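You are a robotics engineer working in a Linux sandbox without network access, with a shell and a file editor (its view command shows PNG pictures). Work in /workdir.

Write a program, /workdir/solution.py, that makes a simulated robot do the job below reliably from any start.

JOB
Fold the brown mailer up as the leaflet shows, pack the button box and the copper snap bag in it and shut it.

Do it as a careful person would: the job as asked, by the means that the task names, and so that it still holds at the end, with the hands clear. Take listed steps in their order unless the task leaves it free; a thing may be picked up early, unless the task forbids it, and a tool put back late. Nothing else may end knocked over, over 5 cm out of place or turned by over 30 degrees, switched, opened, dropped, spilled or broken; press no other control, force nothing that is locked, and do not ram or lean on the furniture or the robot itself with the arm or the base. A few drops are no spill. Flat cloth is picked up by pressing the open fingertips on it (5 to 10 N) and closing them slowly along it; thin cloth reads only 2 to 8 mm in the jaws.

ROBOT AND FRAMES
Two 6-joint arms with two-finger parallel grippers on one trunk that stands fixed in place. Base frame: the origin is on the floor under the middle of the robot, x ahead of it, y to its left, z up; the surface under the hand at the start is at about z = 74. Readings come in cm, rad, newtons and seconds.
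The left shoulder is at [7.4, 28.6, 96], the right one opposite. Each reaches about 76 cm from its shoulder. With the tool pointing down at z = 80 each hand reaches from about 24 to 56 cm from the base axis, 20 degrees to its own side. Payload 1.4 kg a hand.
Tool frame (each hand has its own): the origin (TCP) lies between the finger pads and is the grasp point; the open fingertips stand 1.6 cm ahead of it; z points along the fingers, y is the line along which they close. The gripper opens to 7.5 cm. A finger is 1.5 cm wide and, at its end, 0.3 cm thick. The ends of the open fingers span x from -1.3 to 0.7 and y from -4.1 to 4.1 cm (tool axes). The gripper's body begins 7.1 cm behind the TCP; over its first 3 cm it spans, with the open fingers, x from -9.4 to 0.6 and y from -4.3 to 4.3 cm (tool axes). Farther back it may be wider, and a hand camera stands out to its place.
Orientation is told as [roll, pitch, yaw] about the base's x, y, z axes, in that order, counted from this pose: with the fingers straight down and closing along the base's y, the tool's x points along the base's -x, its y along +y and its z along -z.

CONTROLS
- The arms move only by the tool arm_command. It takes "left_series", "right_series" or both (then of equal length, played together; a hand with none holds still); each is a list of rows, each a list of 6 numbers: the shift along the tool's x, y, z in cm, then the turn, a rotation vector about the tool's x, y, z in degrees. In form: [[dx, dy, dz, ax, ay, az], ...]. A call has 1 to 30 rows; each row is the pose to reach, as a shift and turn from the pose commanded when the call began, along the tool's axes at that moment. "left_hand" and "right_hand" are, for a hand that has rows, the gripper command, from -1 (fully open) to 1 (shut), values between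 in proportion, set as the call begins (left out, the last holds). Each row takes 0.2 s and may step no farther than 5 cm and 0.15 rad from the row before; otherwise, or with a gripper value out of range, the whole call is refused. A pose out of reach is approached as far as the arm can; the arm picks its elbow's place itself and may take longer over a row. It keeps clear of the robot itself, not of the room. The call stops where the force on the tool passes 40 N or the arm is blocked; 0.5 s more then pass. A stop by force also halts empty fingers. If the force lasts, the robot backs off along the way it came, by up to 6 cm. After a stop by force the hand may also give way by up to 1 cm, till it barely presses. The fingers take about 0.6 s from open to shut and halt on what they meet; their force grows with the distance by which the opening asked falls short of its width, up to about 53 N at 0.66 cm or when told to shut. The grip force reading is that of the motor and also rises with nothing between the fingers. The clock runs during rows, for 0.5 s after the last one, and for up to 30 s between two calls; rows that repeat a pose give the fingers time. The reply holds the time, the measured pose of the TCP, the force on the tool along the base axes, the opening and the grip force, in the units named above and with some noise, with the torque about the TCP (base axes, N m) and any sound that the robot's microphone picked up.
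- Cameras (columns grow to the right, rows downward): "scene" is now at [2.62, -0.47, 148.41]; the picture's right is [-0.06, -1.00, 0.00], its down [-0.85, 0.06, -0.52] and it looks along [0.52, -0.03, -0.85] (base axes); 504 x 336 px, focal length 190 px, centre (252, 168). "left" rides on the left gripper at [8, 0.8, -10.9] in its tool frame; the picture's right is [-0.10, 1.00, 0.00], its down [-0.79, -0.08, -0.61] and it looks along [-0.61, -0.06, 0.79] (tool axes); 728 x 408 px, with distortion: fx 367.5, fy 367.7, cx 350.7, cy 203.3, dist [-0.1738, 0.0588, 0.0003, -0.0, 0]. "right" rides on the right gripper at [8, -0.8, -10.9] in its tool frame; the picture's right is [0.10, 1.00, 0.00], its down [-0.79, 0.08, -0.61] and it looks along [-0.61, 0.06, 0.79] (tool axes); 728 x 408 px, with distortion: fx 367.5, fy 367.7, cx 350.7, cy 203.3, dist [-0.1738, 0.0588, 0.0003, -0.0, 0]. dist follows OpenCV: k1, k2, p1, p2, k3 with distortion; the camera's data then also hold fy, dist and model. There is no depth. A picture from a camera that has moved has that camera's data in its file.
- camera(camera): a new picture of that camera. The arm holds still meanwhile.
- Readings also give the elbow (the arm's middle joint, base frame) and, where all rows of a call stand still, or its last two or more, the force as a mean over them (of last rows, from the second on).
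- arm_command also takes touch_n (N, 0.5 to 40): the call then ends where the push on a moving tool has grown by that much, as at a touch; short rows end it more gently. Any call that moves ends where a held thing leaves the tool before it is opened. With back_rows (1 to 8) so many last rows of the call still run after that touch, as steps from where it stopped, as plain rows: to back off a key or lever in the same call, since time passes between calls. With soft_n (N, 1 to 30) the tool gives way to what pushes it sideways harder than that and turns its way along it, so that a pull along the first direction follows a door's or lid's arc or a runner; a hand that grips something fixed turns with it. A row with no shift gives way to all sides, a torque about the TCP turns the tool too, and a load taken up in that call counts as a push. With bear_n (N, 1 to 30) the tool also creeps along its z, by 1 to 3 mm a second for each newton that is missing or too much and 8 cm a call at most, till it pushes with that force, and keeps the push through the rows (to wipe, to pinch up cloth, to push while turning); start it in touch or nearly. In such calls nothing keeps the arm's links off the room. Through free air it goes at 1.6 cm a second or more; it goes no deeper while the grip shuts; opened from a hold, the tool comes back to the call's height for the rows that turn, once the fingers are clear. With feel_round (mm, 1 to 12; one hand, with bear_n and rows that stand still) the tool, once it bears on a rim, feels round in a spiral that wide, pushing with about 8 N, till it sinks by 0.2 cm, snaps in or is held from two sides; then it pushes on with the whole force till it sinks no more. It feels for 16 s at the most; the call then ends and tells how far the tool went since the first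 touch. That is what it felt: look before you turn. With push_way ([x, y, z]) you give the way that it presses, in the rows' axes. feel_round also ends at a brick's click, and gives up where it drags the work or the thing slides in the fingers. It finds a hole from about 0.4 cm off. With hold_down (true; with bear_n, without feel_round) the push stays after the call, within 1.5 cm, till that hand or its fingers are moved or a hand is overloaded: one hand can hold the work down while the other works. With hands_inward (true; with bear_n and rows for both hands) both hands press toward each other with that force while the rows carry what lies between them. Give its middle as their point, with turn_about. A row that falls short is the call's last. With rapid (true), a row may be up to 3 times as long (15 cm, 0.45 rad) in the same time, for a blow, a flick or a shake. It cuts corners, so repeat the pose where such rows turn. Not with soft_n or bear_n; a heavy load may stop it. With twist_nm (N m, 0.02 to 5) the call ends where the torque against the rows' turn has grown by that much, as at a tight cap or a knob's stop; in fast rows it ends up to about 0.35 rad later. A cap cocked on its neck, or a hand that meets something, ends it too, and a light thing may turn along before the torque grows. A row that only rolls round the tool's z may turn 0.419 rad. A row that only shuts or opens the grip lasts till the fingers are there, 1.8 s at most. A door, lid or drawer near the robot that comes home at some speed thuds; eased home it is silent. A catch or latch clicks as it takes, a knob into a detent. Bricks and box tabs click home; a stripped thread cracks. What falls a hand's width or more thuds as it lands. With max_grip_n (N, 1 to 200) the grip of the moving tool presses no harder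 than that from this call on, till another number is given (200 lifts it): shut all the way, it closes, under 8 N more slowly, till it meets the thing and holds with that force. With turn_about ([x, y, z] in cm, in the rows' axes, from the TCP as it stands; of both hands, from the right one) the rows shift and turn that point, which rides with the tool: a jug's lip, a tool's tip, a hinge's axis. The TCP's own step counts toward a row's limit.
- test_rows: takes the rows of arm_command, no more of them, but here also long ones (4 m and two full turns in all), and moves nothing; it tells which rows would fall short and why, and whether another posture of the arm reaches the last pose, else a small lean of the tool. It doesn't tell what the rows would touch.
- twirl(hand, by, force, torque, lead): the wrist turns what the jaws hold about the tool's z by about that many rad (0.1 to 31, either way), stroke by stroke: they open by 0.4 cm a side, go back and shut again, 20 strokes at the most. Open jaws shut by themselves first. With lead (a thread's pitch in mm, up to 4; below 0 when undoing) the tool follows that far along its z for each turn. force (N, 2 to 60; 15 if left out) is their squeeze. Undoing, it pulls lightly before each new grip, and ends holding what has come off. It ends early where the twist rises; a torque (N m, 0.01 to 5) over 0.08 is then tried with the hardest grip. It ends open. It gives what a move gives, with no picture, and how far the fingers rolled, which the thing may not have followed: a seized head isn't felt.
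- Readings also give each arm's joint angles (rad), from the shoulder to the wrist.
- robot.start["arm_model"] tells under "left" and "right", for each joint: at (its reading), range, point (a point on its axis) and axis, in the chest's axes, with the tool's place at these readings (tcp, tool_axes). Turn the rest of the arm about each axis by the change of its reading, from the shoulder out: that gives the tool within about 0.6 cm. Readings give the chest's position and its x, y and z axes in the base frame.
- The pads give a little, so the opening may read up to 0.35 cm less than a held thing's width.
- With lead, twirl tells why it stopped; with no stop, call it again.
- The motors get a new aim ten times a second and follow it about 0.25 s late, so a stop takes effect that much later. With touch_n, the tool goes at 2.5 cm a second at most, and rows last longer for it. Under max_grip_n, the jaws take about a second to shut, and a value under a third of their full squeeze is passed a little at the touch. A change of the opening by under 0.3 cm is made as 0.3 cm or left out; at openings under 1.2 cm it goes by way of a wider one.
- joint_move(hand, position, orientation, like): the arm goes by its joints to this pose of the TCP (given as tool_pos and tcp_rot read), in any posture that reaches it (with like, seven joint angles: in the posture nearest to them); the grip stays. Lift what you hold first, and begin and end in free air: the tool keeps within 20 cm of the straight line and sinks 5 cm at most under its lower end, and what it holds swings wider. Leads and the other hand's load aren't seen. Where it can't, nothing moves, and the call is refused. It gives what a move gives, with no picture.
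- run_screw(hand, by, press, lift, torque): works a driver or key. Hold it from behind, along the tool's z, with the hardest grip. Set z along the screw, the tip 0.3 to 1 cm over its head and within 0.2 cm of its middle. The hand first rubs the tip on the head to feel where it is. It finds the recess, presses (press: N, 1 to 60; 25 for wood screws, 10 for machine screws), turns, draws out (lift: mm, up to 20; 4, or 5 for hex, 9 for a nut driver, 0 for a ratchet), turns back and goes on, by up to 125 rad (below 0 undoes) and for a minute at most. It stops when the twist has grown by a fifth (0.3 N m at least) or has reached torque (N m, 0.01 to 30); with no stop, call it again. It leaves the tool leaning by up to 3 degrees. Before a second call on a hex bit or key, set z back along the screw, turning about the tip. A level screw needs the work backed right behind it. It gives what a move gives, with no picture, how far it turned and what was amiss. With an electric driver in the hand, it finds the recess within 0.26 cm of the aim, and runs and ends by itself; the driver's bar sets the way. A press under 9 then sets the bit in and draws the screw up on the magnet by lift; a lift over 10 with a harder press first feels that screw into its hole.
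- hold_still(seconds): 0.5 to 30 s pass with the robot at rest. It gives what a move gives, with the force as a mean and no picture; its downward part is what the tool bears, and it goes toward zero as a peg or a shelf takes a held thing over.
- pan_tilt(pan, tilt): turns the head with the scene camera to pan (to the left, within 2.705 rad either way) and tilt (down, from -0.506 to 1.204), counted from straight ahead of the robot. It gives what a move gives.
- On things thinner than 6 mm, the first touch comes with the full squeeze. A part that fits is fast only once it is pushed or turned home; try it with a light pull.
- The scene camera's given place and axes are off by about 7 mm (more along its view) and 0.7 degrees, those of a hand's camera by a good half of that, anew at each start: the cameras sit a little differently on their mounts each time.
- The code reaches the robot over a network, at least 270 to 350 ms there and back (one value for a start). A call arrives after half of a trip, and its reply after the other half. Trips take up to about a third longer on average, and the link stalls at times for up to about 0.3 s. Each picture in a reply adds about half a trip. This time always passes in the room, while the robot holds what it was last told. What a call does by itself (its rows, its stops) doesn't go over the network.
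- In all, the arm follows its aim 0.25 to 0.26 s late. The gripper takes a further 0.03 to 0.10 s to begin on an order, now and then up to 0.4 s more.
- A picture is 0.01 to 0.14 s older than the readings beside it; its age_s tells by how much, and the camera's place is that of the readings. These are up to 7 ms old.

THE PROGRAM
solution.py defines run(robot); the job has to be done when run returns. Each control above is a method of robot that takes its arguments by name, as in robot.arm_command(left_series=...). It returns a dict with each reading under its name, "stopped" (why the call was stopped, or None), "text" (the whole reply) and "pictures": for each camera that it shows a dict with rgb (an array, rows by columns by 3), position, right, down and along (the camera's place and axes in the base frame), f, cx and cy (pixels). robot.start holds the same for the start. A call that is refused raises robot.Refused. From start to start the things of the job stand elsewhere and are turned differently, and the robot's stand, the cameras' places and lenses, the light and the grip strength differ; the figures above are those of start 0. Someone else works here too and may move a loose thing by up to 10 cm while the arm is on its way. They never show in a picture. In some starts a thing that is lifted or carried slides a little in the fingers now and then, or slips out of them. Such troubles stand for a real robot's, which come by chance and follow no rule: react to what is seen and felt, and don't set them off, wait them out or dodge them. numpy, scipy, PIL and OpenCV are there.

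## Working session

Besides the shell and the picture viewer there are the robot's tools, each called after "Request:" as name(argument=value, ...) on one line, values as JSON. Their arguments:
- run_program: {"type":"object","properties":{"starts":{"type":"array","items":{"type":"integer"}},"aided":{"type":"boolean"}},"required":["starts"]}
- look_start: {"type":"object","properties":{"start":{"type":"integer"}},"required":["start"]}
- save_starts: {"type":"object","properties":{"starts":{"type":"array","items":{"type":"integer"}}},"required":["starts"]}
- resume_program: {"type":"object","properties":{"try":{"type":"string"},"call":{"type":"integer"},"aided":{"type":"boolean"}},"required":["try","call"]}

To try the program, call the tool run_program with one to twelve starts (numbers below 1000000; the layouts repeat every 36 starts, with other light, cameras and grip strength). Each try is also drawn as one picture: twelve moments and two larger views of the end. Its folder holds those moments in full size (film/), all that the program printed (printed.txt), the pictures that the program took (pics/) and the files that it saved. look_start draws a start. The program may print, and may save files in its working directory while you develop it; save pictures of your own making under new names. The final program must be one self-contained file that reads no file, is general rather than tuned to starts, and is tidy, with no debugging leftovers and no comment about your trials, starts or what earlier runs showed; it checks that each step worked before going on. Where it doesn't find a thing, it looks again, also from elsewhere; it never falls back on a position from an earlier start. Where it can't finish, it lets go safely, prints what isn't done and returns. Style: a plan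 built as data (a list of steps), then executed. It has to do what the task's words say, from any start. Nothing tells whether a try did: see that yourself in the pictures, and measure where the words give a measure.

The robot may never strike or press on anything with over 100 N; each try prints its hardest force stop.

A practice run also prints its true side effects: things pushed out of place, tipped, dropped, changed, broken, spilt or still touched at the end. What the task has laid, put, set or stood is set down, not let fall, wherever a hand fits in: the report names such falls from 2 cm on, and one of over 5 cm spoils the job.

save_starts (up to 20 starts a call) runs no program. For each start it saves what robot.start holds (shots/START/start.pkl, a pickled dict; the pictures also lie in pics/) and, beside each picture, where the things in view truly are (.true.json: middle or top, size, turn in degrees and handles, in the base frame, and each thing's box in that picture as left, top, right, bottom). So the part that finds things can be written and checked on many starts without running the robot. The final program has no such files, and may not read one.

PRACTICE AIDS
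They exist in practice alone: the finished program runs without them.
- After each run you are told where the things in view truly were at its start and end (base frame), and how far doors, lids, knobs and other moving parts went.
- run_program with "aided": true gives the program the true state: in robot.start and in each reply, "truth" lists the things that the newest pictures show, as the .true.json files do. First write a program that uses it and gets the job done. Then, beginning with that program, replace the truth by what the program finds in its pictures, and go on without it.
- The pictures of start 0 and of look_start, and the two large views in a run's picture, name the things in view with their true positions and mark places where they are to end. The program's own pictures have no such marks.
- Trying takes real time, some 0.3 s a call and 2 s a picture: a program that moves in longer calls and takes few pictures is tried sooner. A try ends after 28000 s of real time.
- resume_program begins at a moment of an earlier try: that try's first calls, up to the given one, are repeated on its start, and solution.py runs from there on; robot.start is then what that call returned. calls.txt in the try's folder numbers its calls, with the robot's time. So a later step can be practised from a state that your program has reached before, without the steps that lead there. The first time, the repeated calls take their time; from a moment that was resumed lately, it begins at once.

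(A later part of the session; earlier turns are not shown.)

```bash
cd /workdir; cat src/a_geom.py src/b_arm.py src/c_mailer.py src/d_hands.py
```

```text
"""Fold a roll-end mailer from its flat blank, pack two things in it and shut it.

Lengths are in cm, angles in degrees (joint angles in rad), forces in N.  The mailer's frame has its
origin on the table under the middle of the bottom, u along the front wall and v towards the lid.
The arms are soft, so every move is an Aim: a true tool pose and the wrench to be exerted there.
"""
import contextlib
import itertools
import re
from collections import Counter, namedtuple
from dataclasses import dataclass

import cv2
import numpy as np
from scipy.linalg import block_diag
from scipy.ndimage import distance_transform_edt, gaussian_filter, map_coordinates
from scipy.spatial import cKDTree
from scipy.spatial.transform import Rotation

TABLE = 74.0
HANDS = ('left', 'right')
SIDE = {'left': -1, 'right': 1}
OTHER = {'left': 'right', 'right': 'left'}
X, Y, UP = np.eye(3)


class Trouble(Exception):
    """A move or a check went wrong."""


# ---------------------------------------------------------------------------------------- geometry

def sind(a):
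    return np.sin(np.radians(a))


def cosd(a):
    return np.cos(np.radians(a))


def wrap(a):
    return (a + 180) % 360 - 180


def unit(v):
    return np.asarray(v, float) / np.linalg.norm(v)


def cross(a, b):
    return np.array([a[1] * b[2] - a[2] * b[1], a[2] * b[0] - a[0] * b[2], a[0] * b[1] - a[1] * b[0]])


def polar(a):
    return np.array([cosd(a), sind(a)])


def rot(axis, a):
    x, y, z = unit(axis)
    K = np.array([[0, -z, y], [z, 0, -x], [-y, x, 0]])
    return np.eye(3) + sind(a) * K + (1 - cosd(a)) * K @ K


def pose(point, R=np.eye(3)):
    T = np.eye(4)
    T[:3, :3], T[:3, 3] = R, point
    return T


def on_table(x, y, yaw):
    return pose([x, y, TABLE], rot(UP, yaw))


def about(point, axis, a):
    """Turn by a about a line."""
    R = rot(axis, a)
    return pose(point - R @ point, R)


def inverse(T):
    return pose(-T[:3, :3].T @ T[:3, 3], T[:3, :3].T)


def apply(T, points):
    return np.asarray(points, float) @ T[:3, :3].T + T[:3, 3]


def frame(z, x):
    """Axes with this z and with x as near to the given x as can be."""
    z = unit(z)
    x = unit(x - z * np.dot(x, z))
    return np.column_stack([x, cross(z, x), z])


def twist(v):
    return pose(v[:3], Rotation.from_rotvec(v[3:6], degrees=True).as_matrix())


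def untwist(T):
    return np.r_[T[:3, 3], Rotation.from_matrix(T[:3, :3]).as_rotvec(degrees=True)]


def yaw_of(T):
    return np.degrees(np.arctan2(T[1, 0], T[0, 0]))


def inside(polygon, points):
    a, b = polygon[None], np.roll(polygon, -1, 0)[None]
    x, y = points[:, :1], points[:, 1:2]
    crossing = a[..., 0] + (y - a[..., 1]) * (b[..., 0] - a[..., 0]) / (b[..., 1] - a[..., 1] + 1e-12)
    return (((a[..., 1] > y) != (b[..., 1] > y)) & (x < crossing)).sum(1) % 2 == 1


def grid(*axes):
    return np.stack(np.meshgrid(*axes, indexing='ij'), -1).reshape(-1, len(axes))


# ----------------------------------------------------------------------------------------- the arm

TOOL_DOWN = np.diag([-1., 1., -1.])
UPPER_ARM, FOREARM, ELBOW_BEND, WRIST_LINK = 26.4, 25.224, 0.2402, 7.4
WRIST_TO_TCP = np.array([4.4, 0, 16.63])
FINGERTIP = 1.6
JOINT_RANGE = np.array([[-2.583, 2.583], [-1.536, 2.059], [0.25, 3.054],
                        [-1.536, 1.536], [-1.536, 1.536], [-2.059, 2.059]])
STIFFNESS = np.array([1.3, 1.3, 1.3, 0.19, 0.19, 0.18])     # N m a degree, in the motors' control
SAG = np.array([0, 0.04, 0.03, 0.7, 0.65, 0])               # degrees a N m, unseen by the readings
PLAY = np.array([0.17, 0.04, 0, 0.02, 0.07, 0.05])          # degrees, unseen by the readings
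FRICTION = np.array([0.29, 0.82, 0.55, 0.45, 0.38, 0.47])   # degrees by which a moving joint trails


def arm_base(hand):
    return np.array([6., -30. * SIDE[hand], 96.])


def chain(hand, q):
    """Points on the six joint axes, the axes and the tool's pose."""
    ahead = np.array([np.cos(q[0]), np.sin(q[0]), 0])
    across = np.array([-ahead[1], ahead[0], 0])
    upper, fore, link = (np.sin(a) * ahead + np.cos(a) * UP
                         for a in (q[1], q[1] + q[2] - ELBOW_BEND, q[1] + q[2] + q[3]))
    points = np.cumsum([arm_base(hand), 2 * ahead, UPPER_ARM * upper, FOREARM * fore,
                        WRIST_LINK * link, 0 * UP], axis=0)
    z = link * np.cos(q[4]) + across * np.sin(q[4])
    x0 = cross(across, link)
    x = x0 * np.cos(q[5]) + cross(z, x0) * np.sin(q[5])
    R = np.column_stack([x, cross(z, x), z])
    return points, np.array([UP, across, across, across, -x0, z]), pose(points[4] + R @ WRIST_TO_TCP, R)


def forward(hand, q):
    return chain(hand, q)[2]


def joints_for(hand, T):
    """Joint angles for a tool pose, and by how many degrees they keep from their limits."""
    x, z = T[:3, 0], T[:3, 2]
    wrist = T[:3, 3] - T[:3, :3] @ WRIST_TO_TCP - arm_base(hand)
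    yaw = np.arctan2(wrist[1], wrist[0])
    ahead = np.array([np.cos(yaw), np.sin(yaw), 0])
    across = np.array([-ahead[1], ahead[0], 0])
    link = unit(z - across * (z @ across))
    out, up = (wrist - WRIST_LINK * link) @ ahead - 2, (wrist - WRIST_LINK * link)[2]
    span = np.hypot(out, up)
    bend = np.arccos(np.clip((span**2 - UPPER_ARM**2 - FOREARM**2) / (2 * UPPER_ARM * FOREARM), -1, 1))
    shoulder = np.arctan2(out, up) - np.arctan2(FOREARM * np.sin(bend), UPPER_ARM + FOREARM * np.cos(bend))
    pitch = np.arctan2(link @ ahead, link[2]) % (2 * np.pi) - shoulder - bend - ELBOW_BEND
    x0 = cross(across, link)
    q = np.array([yaw, shoulder, bend + ELBOW_BEND, pitch, np.arcsin(np.clip(z @ across, -1, 1)),
                  np.arctan2(cross(x0, x) @ z, x0 @ x)])
    margin = np.degrees(np.minimum(q - JOINT_RANGE[:, 0], JOINT_RANGE[:, 1] - q)).min()
    return q, min(margin, 8 * (UPPER_ARM + FOREARM - span))


def joint_torques(hand, q, wrench):
    """N m at the joints for a wrench (N, N cm) at the TCP."""
    points, axes, T = chain(hand, q)
    return (np.cross(axes, T[:3, 3] - points) @ wrench[:3] + axes @ wrench[3:]) / 100


def weight_torques(hand, q):
    points, axes, T = chain(hand, q)
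    middles = np.array([points[0], points[1:3].mean(0), points[2:4].mean(0), points[3:5].mean(0),
                        points[4], apply(T, [-3, 0, -10])])
    masses = np.array([0, 1.2, 1.0, 0.4, 0.4, 0.8])
    beyond = np.cumsum(masses[::-1])[::-1, None]
    levers = np.cumsum((masses[:, None] * middles)[::-1], axis=0)[::-1] - beyond * points
    return 0.0981 * (levers[:, 0] * axes[:, 1] - levers[:, 1] * axes[:, 0])


def true_pose(hand, q, way, errors):
    """Where the tool truly is at these readings; errors: six joint offsets and a twist of the stand."""
    bent = q + np.radians(errors[:6] + SAG * weight_torques(hand, q) - PLAY * way)
    return pose([35, 0, TABLE]) @ twist(errors[6:12]) @ pose([-35, 0, -TABLE]) @ forward(hand, bent)


def joint_path(hand, start, end, step):
    a, b = joints_for(hand, start)[0], joints_for(hand, end)[0]
    count = int(np.abs(b - a).max() / step) + 1
    return [forward(hand, a + (b - a) * k / count) for k in range(1, count)] + [end]


def rod(a, b, radius, rings):
    a, b = np.asarray(a, float), np.asarray(b, float)
    R = frame(b - a, np.eye(3)[np.abs(b - a).argmin()])
    ring = radius * polar(np.arange(0, 360, 36)).T @ R[:, :2].T
    return np.vstack([a + (b - a) * t + ring for t in np.linspace(0, 1, rings)])


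FINGER = np.array([(x, y, FINGERTIP - d) for d in np.linspace(0, 8.1, 8)
                   for x in np.linspace(0.7, -0.65 - 0.87 * d, 2 + int(d / 1.5))
                   for y in (0, np.interp(d, [0, 4.5, 7.5], [0.3, 1.2, 2.5]))])
RAIL = grid(np.linspace(-9.4, 0.6, 6), np.linspace(-4.3, 4.3, 5), [-7.1, -9.3])
GRIPPER_MOTOR = rod([-4.4, 0, -10], [-4.4, 0, -19.5], 3, 5)
CAMERA_ARM = np.vstack([rod([-1, 0, -12.6], [7, 0, -12.4], 0.7, 4), rod([8, 0, -11], [9.4, 0, -12.9], 1.8, 2)])
TOOL_CORNERS = np.array([(x, s * y, z) for s in (1, -1) for x, y, z in
                         ((0, 4, 1.6), (0.7, 6.2, -6), (-7.5, 6.2, -6), (-9.4, 4.3, -8), (10.5, 2.6, -11.5))])


def arm_parts(hand, T, gap):
    """Points on the skin of an arm: one array for each convex part, the two fingers first."""
    points, axes, _ = chain(hand, joints_for(hand, T)[0])
    tool = [(FINGER + [0, gap / 2, 0]) * [1, s, 1] for s in (1, -1)]
    tool += [RAIL, GRIPPER_MOTOR, CAMERA_ARM - [0, 0.8 * SIDE[hand], 0]]
    return [apply(T, part) for part in tool] + [
        rod(points[4] + 4 * axes[4], points[4] + 9.5 * axes[4], 3, 3),
        rod(points[3] - 3.5 * axes[3], points[3] + 3.5 * axes[3], 3.2, 3),
        rod(points[3], points[2], 3.5, 8), rod(points[2], points[1], 4.5, 4)]


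def arm_points(hand, T, gap):
    return np.vstack(arm_parts(hand, T, gap))


def reach_margin(hand, T):
    """How far, in degrees or the like, a pose keeps from the joints' limits and from the trunk."""
    corners, wrist = apply(T, TOOL_CORNERS), apply(T, -WRIST_TO_TCP)
    trunk = min(np.maximum(corners[:, 0] - 16.7, corners[:, 2] - 87).min(), wrist[0] - 21)
    return min(joints_for(hand, T)[1], 5 * trunk)


class Aim:
    """A true tool pose, and the wrench (N, N cm about the TCP) that the tool is to exert there."""
    __array_ufunc__ = None

    def __init__(self, T, wrench=np.zeros(6)):
        self.T, self.wrench = T, wrench

    def __rmatmul__(self, M):
        return Aim(M @ self.T, (self.wrench.reshape(2, 3) @ M[:3, :3].T).ravel())

    def back(self, distance):
        """The same pose drawn back along the fingers, in free air."""
        return Aim(self.T @ pose([0, 0, -distance]))

    def up(self, height):
        return Aim(pose(height * UP) @ self.T)

    def steps_to(self, end, shift, turn):
        move = untwist(inverse(self.T) @ end.T)
        length = np.linalg.norm(move[:3]) + np.linalg.norm(end.wrench[:3] - self.wrench[:3]) / 4
        return max(1, int(np.ceil(max(length / shift, np.linalg.norm(move[3:]) / turn) - 1e-6)))

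    def towards(self, end, count):
        move = untwist(inverse(self.T) @ end.T)
        return [Aim(self.T @ twist(move * k), self.wrench * (1 - k) + end.wrench * k)
                for k in np.arange(1, count + 1) / count]


def in_step(starts, paths, shift, turn):
    """Short steps along the hands' paths, as many for one hand as for the other."""
    steps = {hand: [starts[hand]] for hand in paths}
    for k in range(max(map(len, paths.values()))):
        ends = {hand: path[min(k, len(path) - 1)] for hand, path in paths.items()}
        count = max(steps[hand][-1].steps_to(end, shift, turn) for hand, end in ends.items())
        for hand, end in ends.items():
            steps[hand] += steps[hand][-1].towards(end, count)
    return {hand: path[1:] for hand, path in steps.items()}


def tip_aim(point, z, x, offset=0., force=(0, 0, 0)):
    """Aim that brings the fingertip which lies at offset along the tool's y to a point."""
    R = frame(z, x)
    lever = R @ [0, offset, FINGERTIP]
    return Aim(pose(point - lever, R), np.r_[force, cross(lever, force)])


def tip_on(point, z, x, force=(0, 0, 0)):
    """Aim that sets the lowest corner of the shut fingers on a level surface."""
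    R = frame(z, x)
    return tip_aim(point + UP * (0.65 * abs(R[2, 0]) + 0.17 * abs(R[2, 1])), z, x, 0, force)


def sighting(hand, target, lean, pitch, roll, distance, ray=(-0.445, 0)):
    """Aim from which a hand's camera sees a point along a ray: by default just past the fingertips."""
    R = rot(X, SIDE[hand] * lean) @ rot(Y, -pitch) @ TOOL_DOWN @ rot(UP, SIDE[hand] * roll)
    return Aim(pose(target - R @ (distance * unit([ray[0], SIDE[hand] * ray[1], 1]) + [8, 0, -10.9]), R))


PARKED = {hand: Aim(pose([27, -38 * s, 97], rot(UP, -20 * s) @ rot(Y, -20) @ TOOL_DOWN))
          for hand, s in SIDE.items()}
RAISED = {hand: Aim(pose([30, -58 * s, 112], rot(UP, -50 * s) @ rot(Y, -50) @ TOOL_DOWN)) for hand, s in SIDE.items()}


# -------------------------------------------------------------------------------------- the mailer

CARD = 0.3
HALF_LENGTH, HALF_WIDTH = 8.83, 5.17
FRONT_EDGE, LID_CREASE, TUCK_CREASE, TUCK_EDGE = 11.21, 11.27, 21.2, 26.75
EAR_CREASE, WING_CREASE = 8.47, 7.73
LID_HINGE = np.array([0, 5.2, 6.25])
LID_DEPTH = TUCK_CREASE - LID_CREASE


def arc(u, v, radius, start, end):
    return [tuple([u, v] + radius * polar(a)) for a in np.linspace(start, end, 5)]


def make_panels():
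    """Name: parent, a point on the crease, the way across the crease, outline on the flat blank."""
    panels = {
        'bottom': (None, (0, 0), (0, 1), [(-8.83, -5.17), (8.83, -5.17), (8.83, 5.17), (-8.83, 5.17)]),
        'front': ('bottom', (0, -5.17), (0, -1), [(-8.5, -5.17), (-8.5, -11.21), *arc(0, -11.21, 1.12, 180, 0),
                                                  (8.5, -11.21), (8.5, -5.17)]),
        'back': ('bottom', (0, 5.17), (0, 1), [(-8.5, 5.17), (8.5, 5.17), (8.5, 11.3), (-8.5, 11.3)]),
        'lid': ('back', (0, 11.27), (0, 1), [(-7.73, 11.27), (7.73, 11.27), (7.73, 21.2), (-7.73, 21.2)]),
        'tuck': ('lid', (0, 21.2), (0, 1), [(7.29, 21.2), *arc(5.09, 24.55, 2.2, 0, 90),
                                            *arc(-5.09, 24.55, 2.2, 90, 180), (-7.29, 21.2)])}
    paired = {
        'outer': ('bottom', [(8.83, -5.33), (14.93, -5.33), (14.93, 5.33), (8.83, 5.33)]),
        'top': ('outer', [(14.93, -5.33), (15.6, -5.33), (15.6, 5.33), (14.93, 5.33)]),
        'inner': ('top', [(15.6, -4.94), (21.59, -4.65), (21.59, 4.65), (15.6, 4.94)]),
        'back ear': ('back', [(8.47, 5.6), (12.9, 5.6), (13.25, 5.95), (13.25, 9.6), (10.7, 11.02), (8.47, 11.19)]),
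        'front ear': ('front', [(8.47, -11.09), (10.7, -10.94), (13.23, -9.5), (13.23, -5.92), (12.9, -5.57),
                                (8.47, -5.57)]),
        'wing': ('lid', [(7.73, 11.6), (8.7, 11.8), (9.6, 12.15), (10.5, 12.8), (11.3, 13.6), (12.2, 14.77),
                         (12.95, 16.0), (12.95, 18.97), (7.73, 20.83)])}
    for hand, s in SIDE.items():
        for name, (parent, outline) in paired.items():
            parent = f'{hand} {parent}' if parent in paired else parent
            panels[f'{hand} {name}'] = (parent, (s * outline[0][0], 0), (s, 0), [(s * u, v) for u, v in outline][::s])
    return panels


PANELS = make_panels()
NAMES = list(PANELS)
PARENT = [-1] + [NAMES.index(PANELS[name][0]) for name in NAMES[1:]]
CARRIES = np.linalg.inv(np.eye(len(NAMES)) - np.equal.outer(range(len(NAMES)), PARENT)) > 0.5
CREASE_POINT = np.array([[*p[1], 0.] for p in PANELS.values()])
CREASE_AXIS = np.array([[p[2][1], -p[2][0], 0.] for p in PANELS.values()])
OUTLINES = [np.array(p[3]) for p in PANELS.values()]


def panel_frames(folds):
    """Frames that take points of the flat blank to the folded mailer; folds: name -> angle."""
    frames = [pose([0, 0, CARD / 2])]
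    for i in range(1, len(NAMES)):
        frames.append(frames[PARENT[i]] @ about(CREASE_POINT[i], CREASE_AXIS[i], folds.get(NAMES[i], 0)))
    return np.array(frames)


def place_points(frames, owners, points):
    return np.einsum('nij,nj->ni', frames[owners, :3, :3], points) + frames[owners, :3, 3]


def make_skin():
    points = grid(np.arange(-21.5, 22, 0.6), np.arange(-11.1, 27, 0.6), [0.])
    found = [np.flatnonzero(inside(outline, points)) for outline in OUTLINES]
    return np.repeat(np.arange(len(NAMES)), [len(k) for k in found]), points[np.concatenate(found)]


SKIN_OWNER, SKIN = make_skin()


def mailer_points(M, folds):
    return apply(M, place_points(panel_frames(folds), SKIN_OWNER, SKIN))


# --------------------------------------------------------------------------------------- the hands

class Hands:
    """Leads the two tools along Aims, given what is known of the errors in their readings."""

    def __init__(self, robot):
        self.robot, self.reply, self.clicks, self.adrift = robot, robot.start, 0, set()
        self.errors = {hand: np.zeros(12) for hand in HANDS}
        self.way = {hand: np.zeros(6) for hand in HANDS}
        self.command = {hand: self.read(hand) for hand in HANDS}
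        self.goal = {hand: Aim(self.true(hand)) for hand in HANDS}

    def call(self, control, **arguments):
        try:
            reply = getattr(self.robot, control)(**arguments)
        except self.robot.Refused as refusal:
            raise Trouble(f'{control} was refused: {refusal}')
        if 'left_tool_pos' in reply:
            self.reply = reply
        self.clicks += 'click' in reply['text']
        return reply

    def wait(self, seconds):
        self.call('hold_still', seconds=seconds)

    def gap(self, hand):
        return self.reply[f'{hand}_finger_gap']

    def read(self, hand):
        R = Rotation.from_euler('xyz', self.reply[f'{hand}_tcp_rot']).as_matrix() @ TOOL_DOWN
        return pose(self.reply[f'{hand}_tool_pos'], R)

    def true(self, hand):
        q = joints_for(hand, self.read(hand))[0]
        lag = np.degrees(joints_for(hand, self.command[hand])[0] - q)
        load = STIFFNESS * (lag - np.clip(lag, -FRICTION, FRICTION))
        return true_pose(hand, q - np.radians(SAG * load), self.way[hand], self.errors[hand])

    def joints(self, hand, aim):
        """Joint angles to ask for, so that the tool comes to the aim and exerts its wrench."""
        T = aim.T
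        for _ in range(3):
            T = T @ inverse(true_pose(hand, joints_for(hand, T)[0], 0, self.errors[hand])) @ aim.T
        q = joints_for(hand, T)[0]
        return q + np.radians((1 / STIFFNESS + SAG) * joint_torques(hand, q, aim.wrench))

    def swing_to(self, hand, T):
        """Go by the robot's own joint move, which needs no knowledge of the last command."""
        turn = Rotation.from_matrix(T[:3, :3] @ TOOL_DOWN).as_euler('xyz')
        self.call('joint_move', hand=hand, position=T[:3, 3].tolist(), orientation=turn.tolist())
        self.command[hand] = T
        self.goal[hand] = Aim(self.true(hand))
        self.adrift.discard(hand)

    def move(self, paths, gaps=None, shift=1.5, turn=5.7, **options):
        """Go through the Aims of one hand or both; False if a held thing left the tool on the way."""
        commands = {}
        for hand, aims in in_step(self.goal, paths, shift, turn).items():
            last, commands[hand] = self.joints(hand, self.goal[hand]), []
            for aim in aims:
                q = self.joints(hand, aim)
                self.way[hand], last = np.clip(self.way[hand] + np.degrees(q - last) / 0.15, -1, 1), q
                q = np.clip(q + np.radians((FRICTION + PLAY) * self.way[hand]), *(JOINT_RANGE + [0.01, -0.01]).T)
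                commands[hand].append(Aim(forward(hand, q)))
            self.goal[hand] = aims[-1]
        options.update({f'{hand}_hand': float(np.clip(1 - gap / 3.75, -1, 1)) for hand, gap in (gaps or {}).items()})
        stop = self.play(commands, options)
        if stop:
            self.goal = {hand: Aim(self.true(hand)) for hand in HANDS}
        if stop and 'held thing' not in stop:
            raise Trouble(stop)
        return not stop

    def play(self, rows, options):
        """Send commanded poses, and go on after a jolt or two; gives the reason if it had to stop."""
        jolts = 0
        while any(rows.values()):
            rows = in_step({hand: Aim(T) for hand, T in self.command.items()}, rows, 4.9, 8.5)
            series = {f'{hand}_series': [untwist(inverse(self.command[hand]) @ row.T).tolist() for row in path[:30]]
                      for hand, path in rows.items()}
            reply = self.call('arm_command', **series, **options)
            stop = reply['stopped']
            self.adrift |= {hand for hand in rows if f'{hand} hand out of reach' in reply['text']}
            if not stop:
                self.command.update({hand: path[:30][-1].T for hand, path in rows.items()})
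                rows = {hand: path[30:] for hand, path in rows.items()}
                if max(map(float, re.findall(r'short by ([\d.]+) cm', reply['text'])), default=0) > 2.5:
                    self.command.update({hand: self.read(hand) for hand in self.adrift})
                    return 'a pose was out of reach'
                continue
            row, jolts = re.search(r'row (\d+)', stop), jolts + 1
            rows = {hand: rows[hand][int(row[1]) - 1:] if row and hand in rows else [Aim(T)]
                    for hand, T in self.command.items()}
            self.command = {hand: self.read(hand) for hand in HANDS}
            if jolts > 2 or not row or 'force' not in stop:
                return stop
            back = in_step({hand: Aim(T) for hand, T in self.command.items()},
                           {hand: path[:1] for hand, path in rows.items()}, 1.2, 3)
            rows = {hand: back[hand] + path[1:] for hand, path in rows.items()}
```

```bash
cd /workdir; cat src/f_items.py src/g_job.py src/h_place.py
```

```text
# ------------------------------------------------------------------------------ the things to pack

def box_looks(x, y, top, body):
    """A white label with a blue stripe and a yellow disc: each feature's weight and contrast with the table."""
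    stripe, disc = top * (y > 0.65), np.hypot(x + 2.3, y + 0.75) < 1.05
    return {'hue': (0.34, 0.3 * body), 'haze': (0.33, 0.3 * body - 0.55 * disc),
            'light': (0.33, 0.7 * top - 0.6 * stripe)}


def bag_looks(x, y, top, body):
    """Clear film round a heap of glinting snaps, with an empty header."""
    snaps, header = (top + body) / 2 * (x < 2.2), top * (x >= 2.2)
    return {'copper': (0.6, 0.16 * snaps + 0.04 * header), 'film': (0.22, 0.08 * header - 0.1 * snaps),
            'grain': (0.18, 0.11 * snaps)}


def pinched_bag_looks(x, y, top, body):
    """The bag keeps a waist where the jaws have held it."""
    waist = np.abs(y) < 0.9 + 0.4 * np.abs(x + 0.3)
    return bag_looks(x, y, top * waist, body * waist)


@dataclass(eq=False)
class Item:
    """A thing to pack.  Its frame T lies on the surface under its middle, x along its long side."""
    name: str
    hand: str
    size: tuple
    core: float         # x of the middle of its solid part
    gaps: tuple         # the least and the most opening while it is held
    berth: float        # its u in the box
    looks: tuple        # models of it in a picture; all but the first count only once it has been gripped
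    level: float        # the height of what shows of it
    likeness: float     # the least score at which it counts as found
    T = in_hand = None
    gripped = moved = packed = False

    def points(self, T):
        return apply(T, grid(np.linspace(-0.5, 0.5, 7), np.linspace(-0.5, 0.5, 5), [1]) * self.size)

    def seek(self, view, middle, half, scale):
        """The pose at which the picture is most like the item, and how much so (up to 1)."""
        sheet, cells = Sheet(middle, np.add(half, 6), scale, self.level), Sheet([0, 0], 6, scale)
        blur = lambda image, cm: gaussian_filter(np.float32(image), cm * scale)
        light, hue, blue, free = (blur(image, 0.15) for image in
                                  view.lay(sheet, view.light, view.hue, view.blue, view.free))
        if free.max() < 0.9:
            return None, 0.
        free, grain = free > 0.9, blur((light - blur(light, 0.5))**2, 0.3)**0.5
        contrast = lambda image, *limits: np.clip(image - np.median(image[free]), *limits or (-9, 9)) * free
        seen = {'light': contrast(light), 'hue': contrast(hue), 'haze': contrast(blue - hue),
                'grain': contrast(grain, 0, 0.15), 'copper': contrast(blue - 2 * hue, -0.03, 0.4),
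                'film': contrast(hue, -0.3, 0.15)}
        ray = view.C[:3, 3] - sheet.points.mean(0)

        def match(yaw, form):
            x, y, _ = (cells.points @ rot(UP, yaw)).T.reshape(3, *cells.shape)
            covers = lambda at, rim=0: np.float32(np.maximum(np.abs(x - at[0]) - self.size[0] / 2,
                                                             np.abs(y - at[1]) - self.size[1] / 2) < rim)
            top, foot, near = covers((0, 0)), covers(ray @ rot(UP, yaw) * self.level / ray[2]), covers((0, 0), 1.4)
            mean = lambda image, weights: cv2.matchTemplate(image, weights, cv2.TM_CCORR) / near.sum()
            scores = 0
            for name, (weight, model) in self.looks[form](x, y, top, np.maximum(top, foot)).items():
                model = blur(model, 0.15 + 0.3 / scale)
                model = near * (model - model[near > 0].mean())
                variance = mean(seen[name]**2, near) - mean(seen[name], near)**2
                scores += 2 * weight * mean(seen[name], model) / (variance + model[near > 0].var())
            cell = np.unravel_index(scores.argmax(), scores.shape)
            doubt = 0 if self.T is None else 0.04 * sind(yaw - yaw_of(self.T))**2
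            return scores.max() - doubt, yaw, form, *sheet.at(np.add(cell, 6 * scale))[0, :2]

        forms = range(len(self.looks) if self.gripped else 1)
        _, yaw, form, _, _ = max(match(yaw, form) for yaw in range(0, 360, 15) for form in forms)
        score, yaw, _, x, y = max(match(yaw + turn, form) for turn in range(-10, 11, 2))
        return on_table(x, y, yaw), score

    def find(self, view):
        T, score = self.seek(view, [48, 0], [30, 62], 2)
        self.T = T if score > self.likeness else None
        return self.T is not None

    def lies_in(self, M, views):
        """Whether it hides the card of its own half of the bottom."""
        sheet = Sheet(apply(M, [self.berth + 0.7, 0.45, 0]), 1.8, 3, 1.5)
        card, seen = np.sum([view.lay(sheet, view.card, view.free) for view in views], axis=(0, 2, 3))
        return card < 0.55 * seen


def make_items():
    return [Item('button box', 'right', (7.5, 4.5, 1.8), 0, (3.4, 5.2), 2.3, (box_looks,), 1.8, 0.66),
            Item('copper snap bag', 'left', (8.8, 5.1, 1.7), -1.1, (0.17, 2.), -3.5, (bag_looks, pinched_bag_looks),
                 1.2, 0.63)]


# ------------------------------------------------------------------------------ looking and moving

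LOOKOUT = {hand: sighting(hand, np.array([43, 0, 79]), 25, 10, -50, 45) for hand in HANDS}
LID_LOOKOUT = {hand: sighting(hand, np.array([46, 0, 84]), 20, 20, 10, 35, (-0.55, 0.65)) for hand in HANDS}
CALIBRATION_VIEWS = [(25, 10, -50, 45), (20, 0, -110, 34), (20, 20, -30, 34), (55, 20, 30, 34), (40, 0, 30, 26)]
BLANK_MIDDLE = np.array([0, 6, 0])
ELBOW_ROOM = 47     # how far from the mailer's middle the wrists come down


class Room:
    """The table: its near edge, how far it is clear ahead, the middle of its clear width, and other things on it."""

    def __init__(self, view, own_points):
        self.sheet = sheet = Sheet([50, 0], np.array([35, 75]), 1)
        x, y, _ = sheet.points.T.reshape(3, *sheet.shape)
        hue, free = view.lay(sheet, gaussian_filter(view.hue, 1), view.free)
        own = (cKDTree(own_points[:, :2]).query(sheet.points[:, :2])[0] < 3).reshape(sheet.shape)
        known = (free > 0.5) & ~own
        unlike = np.abs(hue - view.table_hue)
        wood, other = known & (unlike < 0.11), known & (unlike > 0.16)
        share = lambda part, axis: (wood & part).sum(axis) / ((known & part).sum(axis) + 1)
        self.edge = x[np.argmax(share(np.abs(y) < 40, 1) > 0.6), 0] + 1
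        ends = y[0, share((x > self.edge) & (x < self.edge + 35), 0) > 0.5]
        table = (x > self.edge) & (y > ends.min(initial=0)) & (y < ends.max(initial=0))
        clutter = table & other
        self.far = x[((clutter & (np.abs(y) < 25)).sum(1) > 8) & (x[:, 0] > self.edge + 25), 0].min(initial=85)
        left, right = ((s * y)[clutter & (x < 55) & (s * y > 30)].min(initial=ELBOW_ROOM) for s in (1, -1))
        self.middle = np.clip(left - right, -5, 5)
        self.space = distance_transform_edt(np.pad(table & ~clutter & (free > 0.5), 1))[1:-1, 1:-1]
        self.obstacles = np.vstack([sheet.points[clutter.ravel()] + h * UP for h in range(1, 14, 3)])

    def margin(self, points):
        """How far points keep from the table's edges and from other things."""
        return map_coordinates(self.space, (points[:, :2] - self.sheet.corner).T, order=1)


class Job:
    """What is known of the mailer, the things and the room, and ways to move among them."""

    def __init__(self, robot):
        self.hands = Hands(robot)
        self.eyes = Eyes(self.hands)
        self.items, self.room, self.load, self.pressed = make_items(), None, None, False
        self.tries = Counter()      # of each step of the present stage

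    @property
    def M(self):
        return on_table(*self.eyes.state[STAND])

    @property
    def folds(self):
        return dict(zip(NAMES[1:], self.eyes.state[FOLDS]))

    def height(self, hand):
        """Of the fingertips over the table."""
        return apply(self.hands.true(hand), FINGERTIP * UP)[2] - TABLE

    def obstacles(self, without=None):
        things = [item.points(item.T) for item in self.items if item.T is not None and item is not without]
        return np.vstack([mailer_points(self.M, self.folds), self.room.obstacles, *things])

    def route(self, hand, aim, gap, others):
        """The simplest way through the air that keeps clear of everything, else the clearest."""
        start, tree = self.hands.goal[hand], cKDTree(others)
        load = self.load.points(self.load.in_hand) if self.load and self.load.hand == hand else np.zeros((0, 3))

        def clearance(T):
            points = np.vstack([arm_points(hand, T, gap), apply(T, load)])
            return min(tree.query(points, distance_upper_bound=4)[0].min(), points[:, 2].min() - TABLE,
                       reach_margin(hand, T) + 3)

        ends = [(end.T[:3, 3], clearance(end.T)) for end in (start, aim)]
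        wanted = lambda T: min(3, *(there + 0.25 * np.linalg.norm(T[:3, 3] - at) for at, there in ends)) - 0.4
        halfway = (joints_for(hand, start.T)[0] + joints_for(hand, aim.T)[0]) / 2
        detours = [Aim(forward(hand, halfway + q)) for q in np.random.default_rng(0).normal(0, 0.35, (40, 6))]
        best, direct = (-np.inf, [aim.T]), start.towards(aim, 4)[:-1] if len(load) else []    # a load is kept level
        for vias in (direct, [aim.up(8)], [start.up(8)], [start.up(8), aim.up(8)], [start.back(8), aim.back(8)],
                     [start.up(16), aim.up(16)], [LOOKOUT[hand]], [start.up(8), LOOKOUT[hand], aim.up(8)],
                     *([via, aim.up(6)] for via in detours), *([start.back(6), via, aim.back(6)] for via in detours)):
            if all(reach_margin(hand, via.T) > 0 for via in vias):
                stops = [start, *vias, aim]
                path = [T for a, b in zip(stops, stops[1:]) for T in joint_path(hand, a.T, b.T, 0.09)]
                slacks = list(itertools.takewhile(lambda s: s > best[0], (clearance(T) - wanted(T) for T in path)))
                if len(slacks) == len(path):
                    best = min(slacks), path
                if best[0] > (0 if len(vias) < 2 else -0.5):
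                    break
        return [Aim(T) for T in best[1]]

    def fly(self, aims, gaps=None):
        """Go through free air to Aims in the base frame."""
        paths, hands = {}, self.hands
        for hand, aim in aims.items():
            other = OTHER[hand]
            others = [self.obstacles(self.load), arm_points(other, aims.get(other, hands.goal[other]).T, 4)]
            paths[hand] = self.route(hand, aim, (gaps or {}).get(hand, hands.gap(hand)), np.vstack(others))
        hands.move(paths, gaps, 4.6, 8)
        for hand in aims:
            if hand in hands.adrift or np.linalg.norm((hands.read(hand) - hands.command[hand])[:3, 3]) > 2.5:
                with contextlib.suppress(Trouble):
                    hands.swing_to(hand, hands.command[hand])

    def to(self, hand, aim, gap):
        """Fly to an Aim in the mailer's frame."""
        self.fly({hand: self.M @ aim}, {hand: gap})

    def both(self, paths, gaps=None, **options):
        """Go through Aims in the mailer's frame, to their end even if the card leaves the fingers."""
        paths = {hand: [self.M @ aim for aim in path] for hand, path in paths.items()}
        if not self.hands.move(paths, gaps, **options):
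            self.hands.move({hand: path[-1:] for hand, path in paths.items()}, gaps, **options)

    def do(self, hand, path, gap=None, **options):
        self.both({hand: path}, None if gap is None else {hand: gap}, **options)

    def let_go(self):
        """Set down what is carried, ease the fingers and draw back each hand that is near something."""
        hands, tree = self.hands, cKDTree(self.obstacles())
        for hand in HANDS:
            here = Aim(hands.true(hand))
            if self.load and self.load.hand == hand:
                here = here.up(min(0, TABLE + 2 - here.T[2, 3]))
                self.load.T, self.load = None, None
            if min(tree.query(here.T[:3, 3])[0], here.T[2, 3] - TABLE) < 5:
                gap = {hand: min(7.5, hands.gap(hand) + 2)}
                for path, gaps in (([here], None), ([here] * 3, gap), ([here.back(4), here.back(6).up(4)], None)):
                    with contextlib.suppress(Trouble):
                        hands.move({hand: path}, gaps, max_grip_n=200 if gaps else 30)

    def find_blank(self):
        """Look for the flat blank with the head, and again with the head and the arms turned elsewhere."""
        for aims, pan, tilt in ((PARKED, 0., 1.), (PARKED, 0.15, 0.9), (RAISED, -0.15, 1.1), (RAISED, 0., 1.)):
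            for hand in HANDS:
                self.hands.swing_to(hand, aims[hand].T)
            self.hands.call('pan_tilt', pan=pan, tilt=tilt)
            self.eyes.forget()
            view = self.eyes.take('scene')
            if self.eyes.find_blank(view):
                return view
        raise Trouble('the blank is not to be seen')

    def survey(self):
        """Find the blank, the things and the free table, and learn the errors of the arms and cameras."""
        for _ in range(3):
            view = self.find_blank()
            own = [item.points(item.T) for item in self.items if item.find(view)]
            self.room = Room(view, np.vstack([mailer_points(self.M, {}), *own]))
            middle, learnt = np.clip(apply(self.M, BLANK_MIDDLE), [41, -8, 0], [48, 8, TABLE]), []
            for sight in CALIBRATION_VIEWS:
                self.fly({hand: sighting(hand, middle - 2 * SIDE[hand] * Y, *sight) for hand in HANDS})
                learnt.append([self.eyes.calibrate(self.eyes.take(hand)) for hand in HANDS])
            before = self.M
            if np.sum(learnt, axis=0).min() >= 3 and self.try_look({}) and self.lies_at(before, 1, 3):
                return
        raise Trouble('the blank was not made out from near, or did not lie still')

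    def lies_at(self, goal, shift, turn):
        off = inverse(goal) @ self.M
        return np.linalg.norm(off[:2, 3]) < shift and abs(yaw_of(off)) < turn

    def try_look(self, changes):
        """See where the mailer is now and how far its folds have gone; False if it is not made out."""
        at_lid = 'lid' in changes or any('wing' in name for name in changes) or self.folds['right wing'] > 30
        for aims in (LID_LOOKOUT, LOOKOUT)[::1 if at_lid else -1]:
            self.fly(aims)
            if max(map(self.hands.gap, HANDS)) > 1:
                self.hands.move({hand: [aims[hand]] * 2 for hand in HANDS}, dict.fromkeys(HANDS, 0))
            views = [self.eyes.take(camera) for camera in ('scene', *HANDS)]
            if self.eyes.track(views, changes):
                for item in self.items:
                    if item.T is None and self.folds['left outer'] > ROLLED and not item.packed:
                        item.packed = item.lies_in(self.M, views)
                return True
        return False

    def look(self, changes):
        if not self.try_look(changes):
            raise Trouble('the mailer is not to be made out')

    def view_beside_mailer(self, camera):
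        view = self.eyes.take(camera)
        corners = place_points(state_frames(self.eyes.state), CORNER_OWNER, CORNERS)
        view.hide([corners[CORNER_OWNER == i] for i in range(len(NAMES))], 3)
        return view

    def find(self, item):
        """Look for a thing with the head, the arms out of its way in turn, and then with the hands."""
        for aims, cameras in ((PARKED, ['scene']), (LOOKOUT, ['scene', *HANDS]), (RAISED, ['scene'])):
            self.fly(aims)
            if any(item.find(self.view_beside_mailer(camera)) for camera in cameras):
                return
        raise Trouble(f'the {item.name} is not to be seen')


# ------------------------------------------------------------------------------ placing the mailer

NOTCH, SHOULDER, FRONT_WAIST, BACK_WAIST, THUMB_CUT = np.array([     # hollow corners; where to come down
    [(10, 11.65, 0), (12.3, 12.3, 0)], [(7.9, 21.45, 0), (9.5, 22.6, 0)], [(13.85, -5.95, 0), (15.3, -7.4, 0)],
    [(13.85, 5.95, 0), (15.3, 7.4, 0)], [(0, -10.8, 0), (0, -13, 0)]])
CAGES = [(a * [s, 1, 1], b * [-s, 1, 1])[::order]
         for a, b in ((FRONT_WAIST, SHOULDER), (FRONT_WAIST, BACK_WAIST), (NOTCH, NOTCH), (THUMB_CUT, SHOULDER))
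         for s in (1, -1) for order in (1, -1)]


def sideways(job):
    """The pose in which the front wall lies before one hand and the lid before the other."""
    x = min(max(job.room.edge + 12, 38), job.room.far - 24.5)
    return on_table(x, job.room.middle, 0 if abs(yaw_of(job.M)) < 90 else 180) @ pose(-BLANK_MIDDLE)


def facing(job):
    """The pose for all but the first folds, with the front wall towards the robot."""
    return on_table(43.5, 0.6 * job.room.middle, -90)


def glide(start, goal, pivot, count=16):
    """Poses on the table from one to another, along which the pivot goes straight."""
    a, b, turn = apply(start, pivot), apply(goal, pivot), wrap(yaw_of(goal) - yaw_of(start))
    return [on_table(*(a + (b - a) * k)[:2], yaw_of(start) + turn * k) @ pose(-pivot) for k in np.linspace(0, 1, count)]


def posts(cage, M, corner=0, height=0., down=0., squeeze=0., before=None):
    """Aims that stand the edges of the shut fingers flat on the table, in two corners of the blank.

    When they come sliding from the pose before, they also push against the table's friction.
    """
    points, aims = [apply(M, spots[corner]) + height * UP for spots in cage], []
    for hand, spots, point, facing in zip(HANDS, cage, points, points[::-1]):
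        slide = 0 * UP if before is None else point - apply(before, spots[corner])
        out = (point - arm_base(hand)) * [1, 1, 0]
        lean = np.interp(np.linalg.norm(out), [45, 60], [0, 30])
        camera = SIDE[hand] * cross(out, UP)
        if np.linalg.norm(cage[0][0] - cage[1][0]) < 25:      # so close, the wrists have to lean apart
            out, lean, camera = SIDE[hand] * Y, 15, -X
        aims.append(tip_on(point, unit(out) * sind(lean) - UP * cosd(lean), camera,
                           squeeze * unit(facing - point) + down * (0.6 * slide / (np.linalg.norm(slide) + 0.1) - UP)))
    return aims


def cage_holds(job, cage, M):
    """Whether both hands can stand in these corners, on the table and clear of each other."""
    for corner in (1, 0):
        aims = dict(zip(HANDS, posts(cage, M, corner)))
        if (job.room.margin(apply(M, [spots[corner] for spots in cage])).min() < 1.5
                or min(reach_margin(hand, aim.T) for hand, aim in aims.items()) < 4):
            return False
    left, right = (arm_points(hand, aim.T, 0) for hand, aim in aims.items())
    return cKDTree(left).query(right)[0].min() > 5


def plan_drag(job):
    """The pair of corners by which the blank gets farthest towards its place, and its poses on the way."""
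    goal = sideways(job)
    shifted = pose(apply(goal, BLANK_MIDDLE) + 4 * X - apply(job.M, BLANK_MIDDLE)) @ job.M
    for end in (goal, shifted):
        poses = glide(job.M, end, BLANK_MIDDLE)
        cage, way = max(((cage, list(itertools.takewhile(lambda M: cage_holds(job, cage, M), poses)))
                         for cage in CAGES), key=lambda option: len(option[1]))
        if len(way) > 3:
            return cage, way
    raise Trouble('the blank cannot be reached from two sides')


def drag_blank(job):
    """Stand two fingertips in hollow corners of the flat blank and slide it between them."""
    cage, way = plan_drag(job)
    first, last = way[0], way[-1]
    go = lambda *stops, **options: job.hands.move(dict(zip(HANDS, zip(*stops))), **options)
    job.fly(dict(zip(HANDS, posts(cage, first, 1, 4))), dict.fromkeys(HANDS, 0))
    go(posts(cage, first, 1, 0.5), posts(cage, first, 1, 0, 4), posts(cage, first, 0, 0, 4, 2),
       posts(cage, first, 0, 0, 4, 4), shift=0.8)
    go(*(posts(cage, M, 0, 0, 4, 2.5, before) for before, M in zip(way, way[1:])))
    job.eyes.state[STAND] = *last[:2, 3], yaw_of(last)
    go(posts(cage, last, 0, 0, 2), posts(cage, last, 1, 0.5), posts(cage, last, 1, 5))


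def turn_box(job, goal):
    """Slide the box by its standing front wall, as far towards a pose as one grip goes."""
    poses, options = glide(job.M, goal, 0 * UP), []
    behind = mailer_points(np.eye(4), job.folds)
    behind = cKDTree(behind[behind[:, 1] > 2])

    def room(hand, M, grip):
        arm = np.vstack([arm_points(hand, M @ aim.T, 3) for aim in (grip, grip.up(6))])
        clear = behind.query(apply(inverse(M), arm))[0].min()
        return min(reach_margin(hand, M @ grip.T), reach_margin(hand, M @ grip.up(6).T) + 4, 4 * clear - 4)

    for hand, way, u, lean in itertools.product(HANDS, (1, -1), (-4, 4), (0, 8, 16, 25, -15)):
        z = -UP * cosd(lean) - way * X * sind(lean)
        grip = tip_aim([u, -HALF_WIDTH - 3.5 * cosd(job.folds['front']), 3.6], z, way * X)
        margins = list(itertools.takewhile(lambda margin: margin > 6, (room(hand, M, grip) for M in poses)))
        before_lid = apply(inverse(job.M), LOOKOUT[hand].T[:3, 3])[1] < 10
        ease = min(margins, default=0) - abs(lean) / 5
        options.append((before_lid and len(margins) > 3, len(margins), ease, hand, grip))
    _, count, _, hand, grip = max(options, key=lambda option: option[:3])
    if count < 3:
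        raise Trouble('the front wall is out of reach')
    job.fly({OTHER[hand]: PARKED[OTHER[hand]], hand: job.M @ grip.up(6)}, {hand: 3})
    job.do(hand, [grip])
    job.do(hand, [grip] * 3, 0, max_grip_n=200)
    job.do(hand, [inverse(job.M) @ M @ grip.up(0.2) for M in poses[:count]])
    job.eyes.state[STAND] = *poses[count - 1][:2, 3], yaw_of(poses[count - 1])
    job.do(hand, [grip])
    job.do(hand, [grip] * 2, 3)
    job.do(hand, [grip.up(7)], shift=2.5)


def lay_sideways(job):
    if job.folds['front'] > 60:
        turn_box(job, sideways(job))
    else:
        drag_blank(job)


def turn_to_face(job):
    turn_box(job, facing(job))
```

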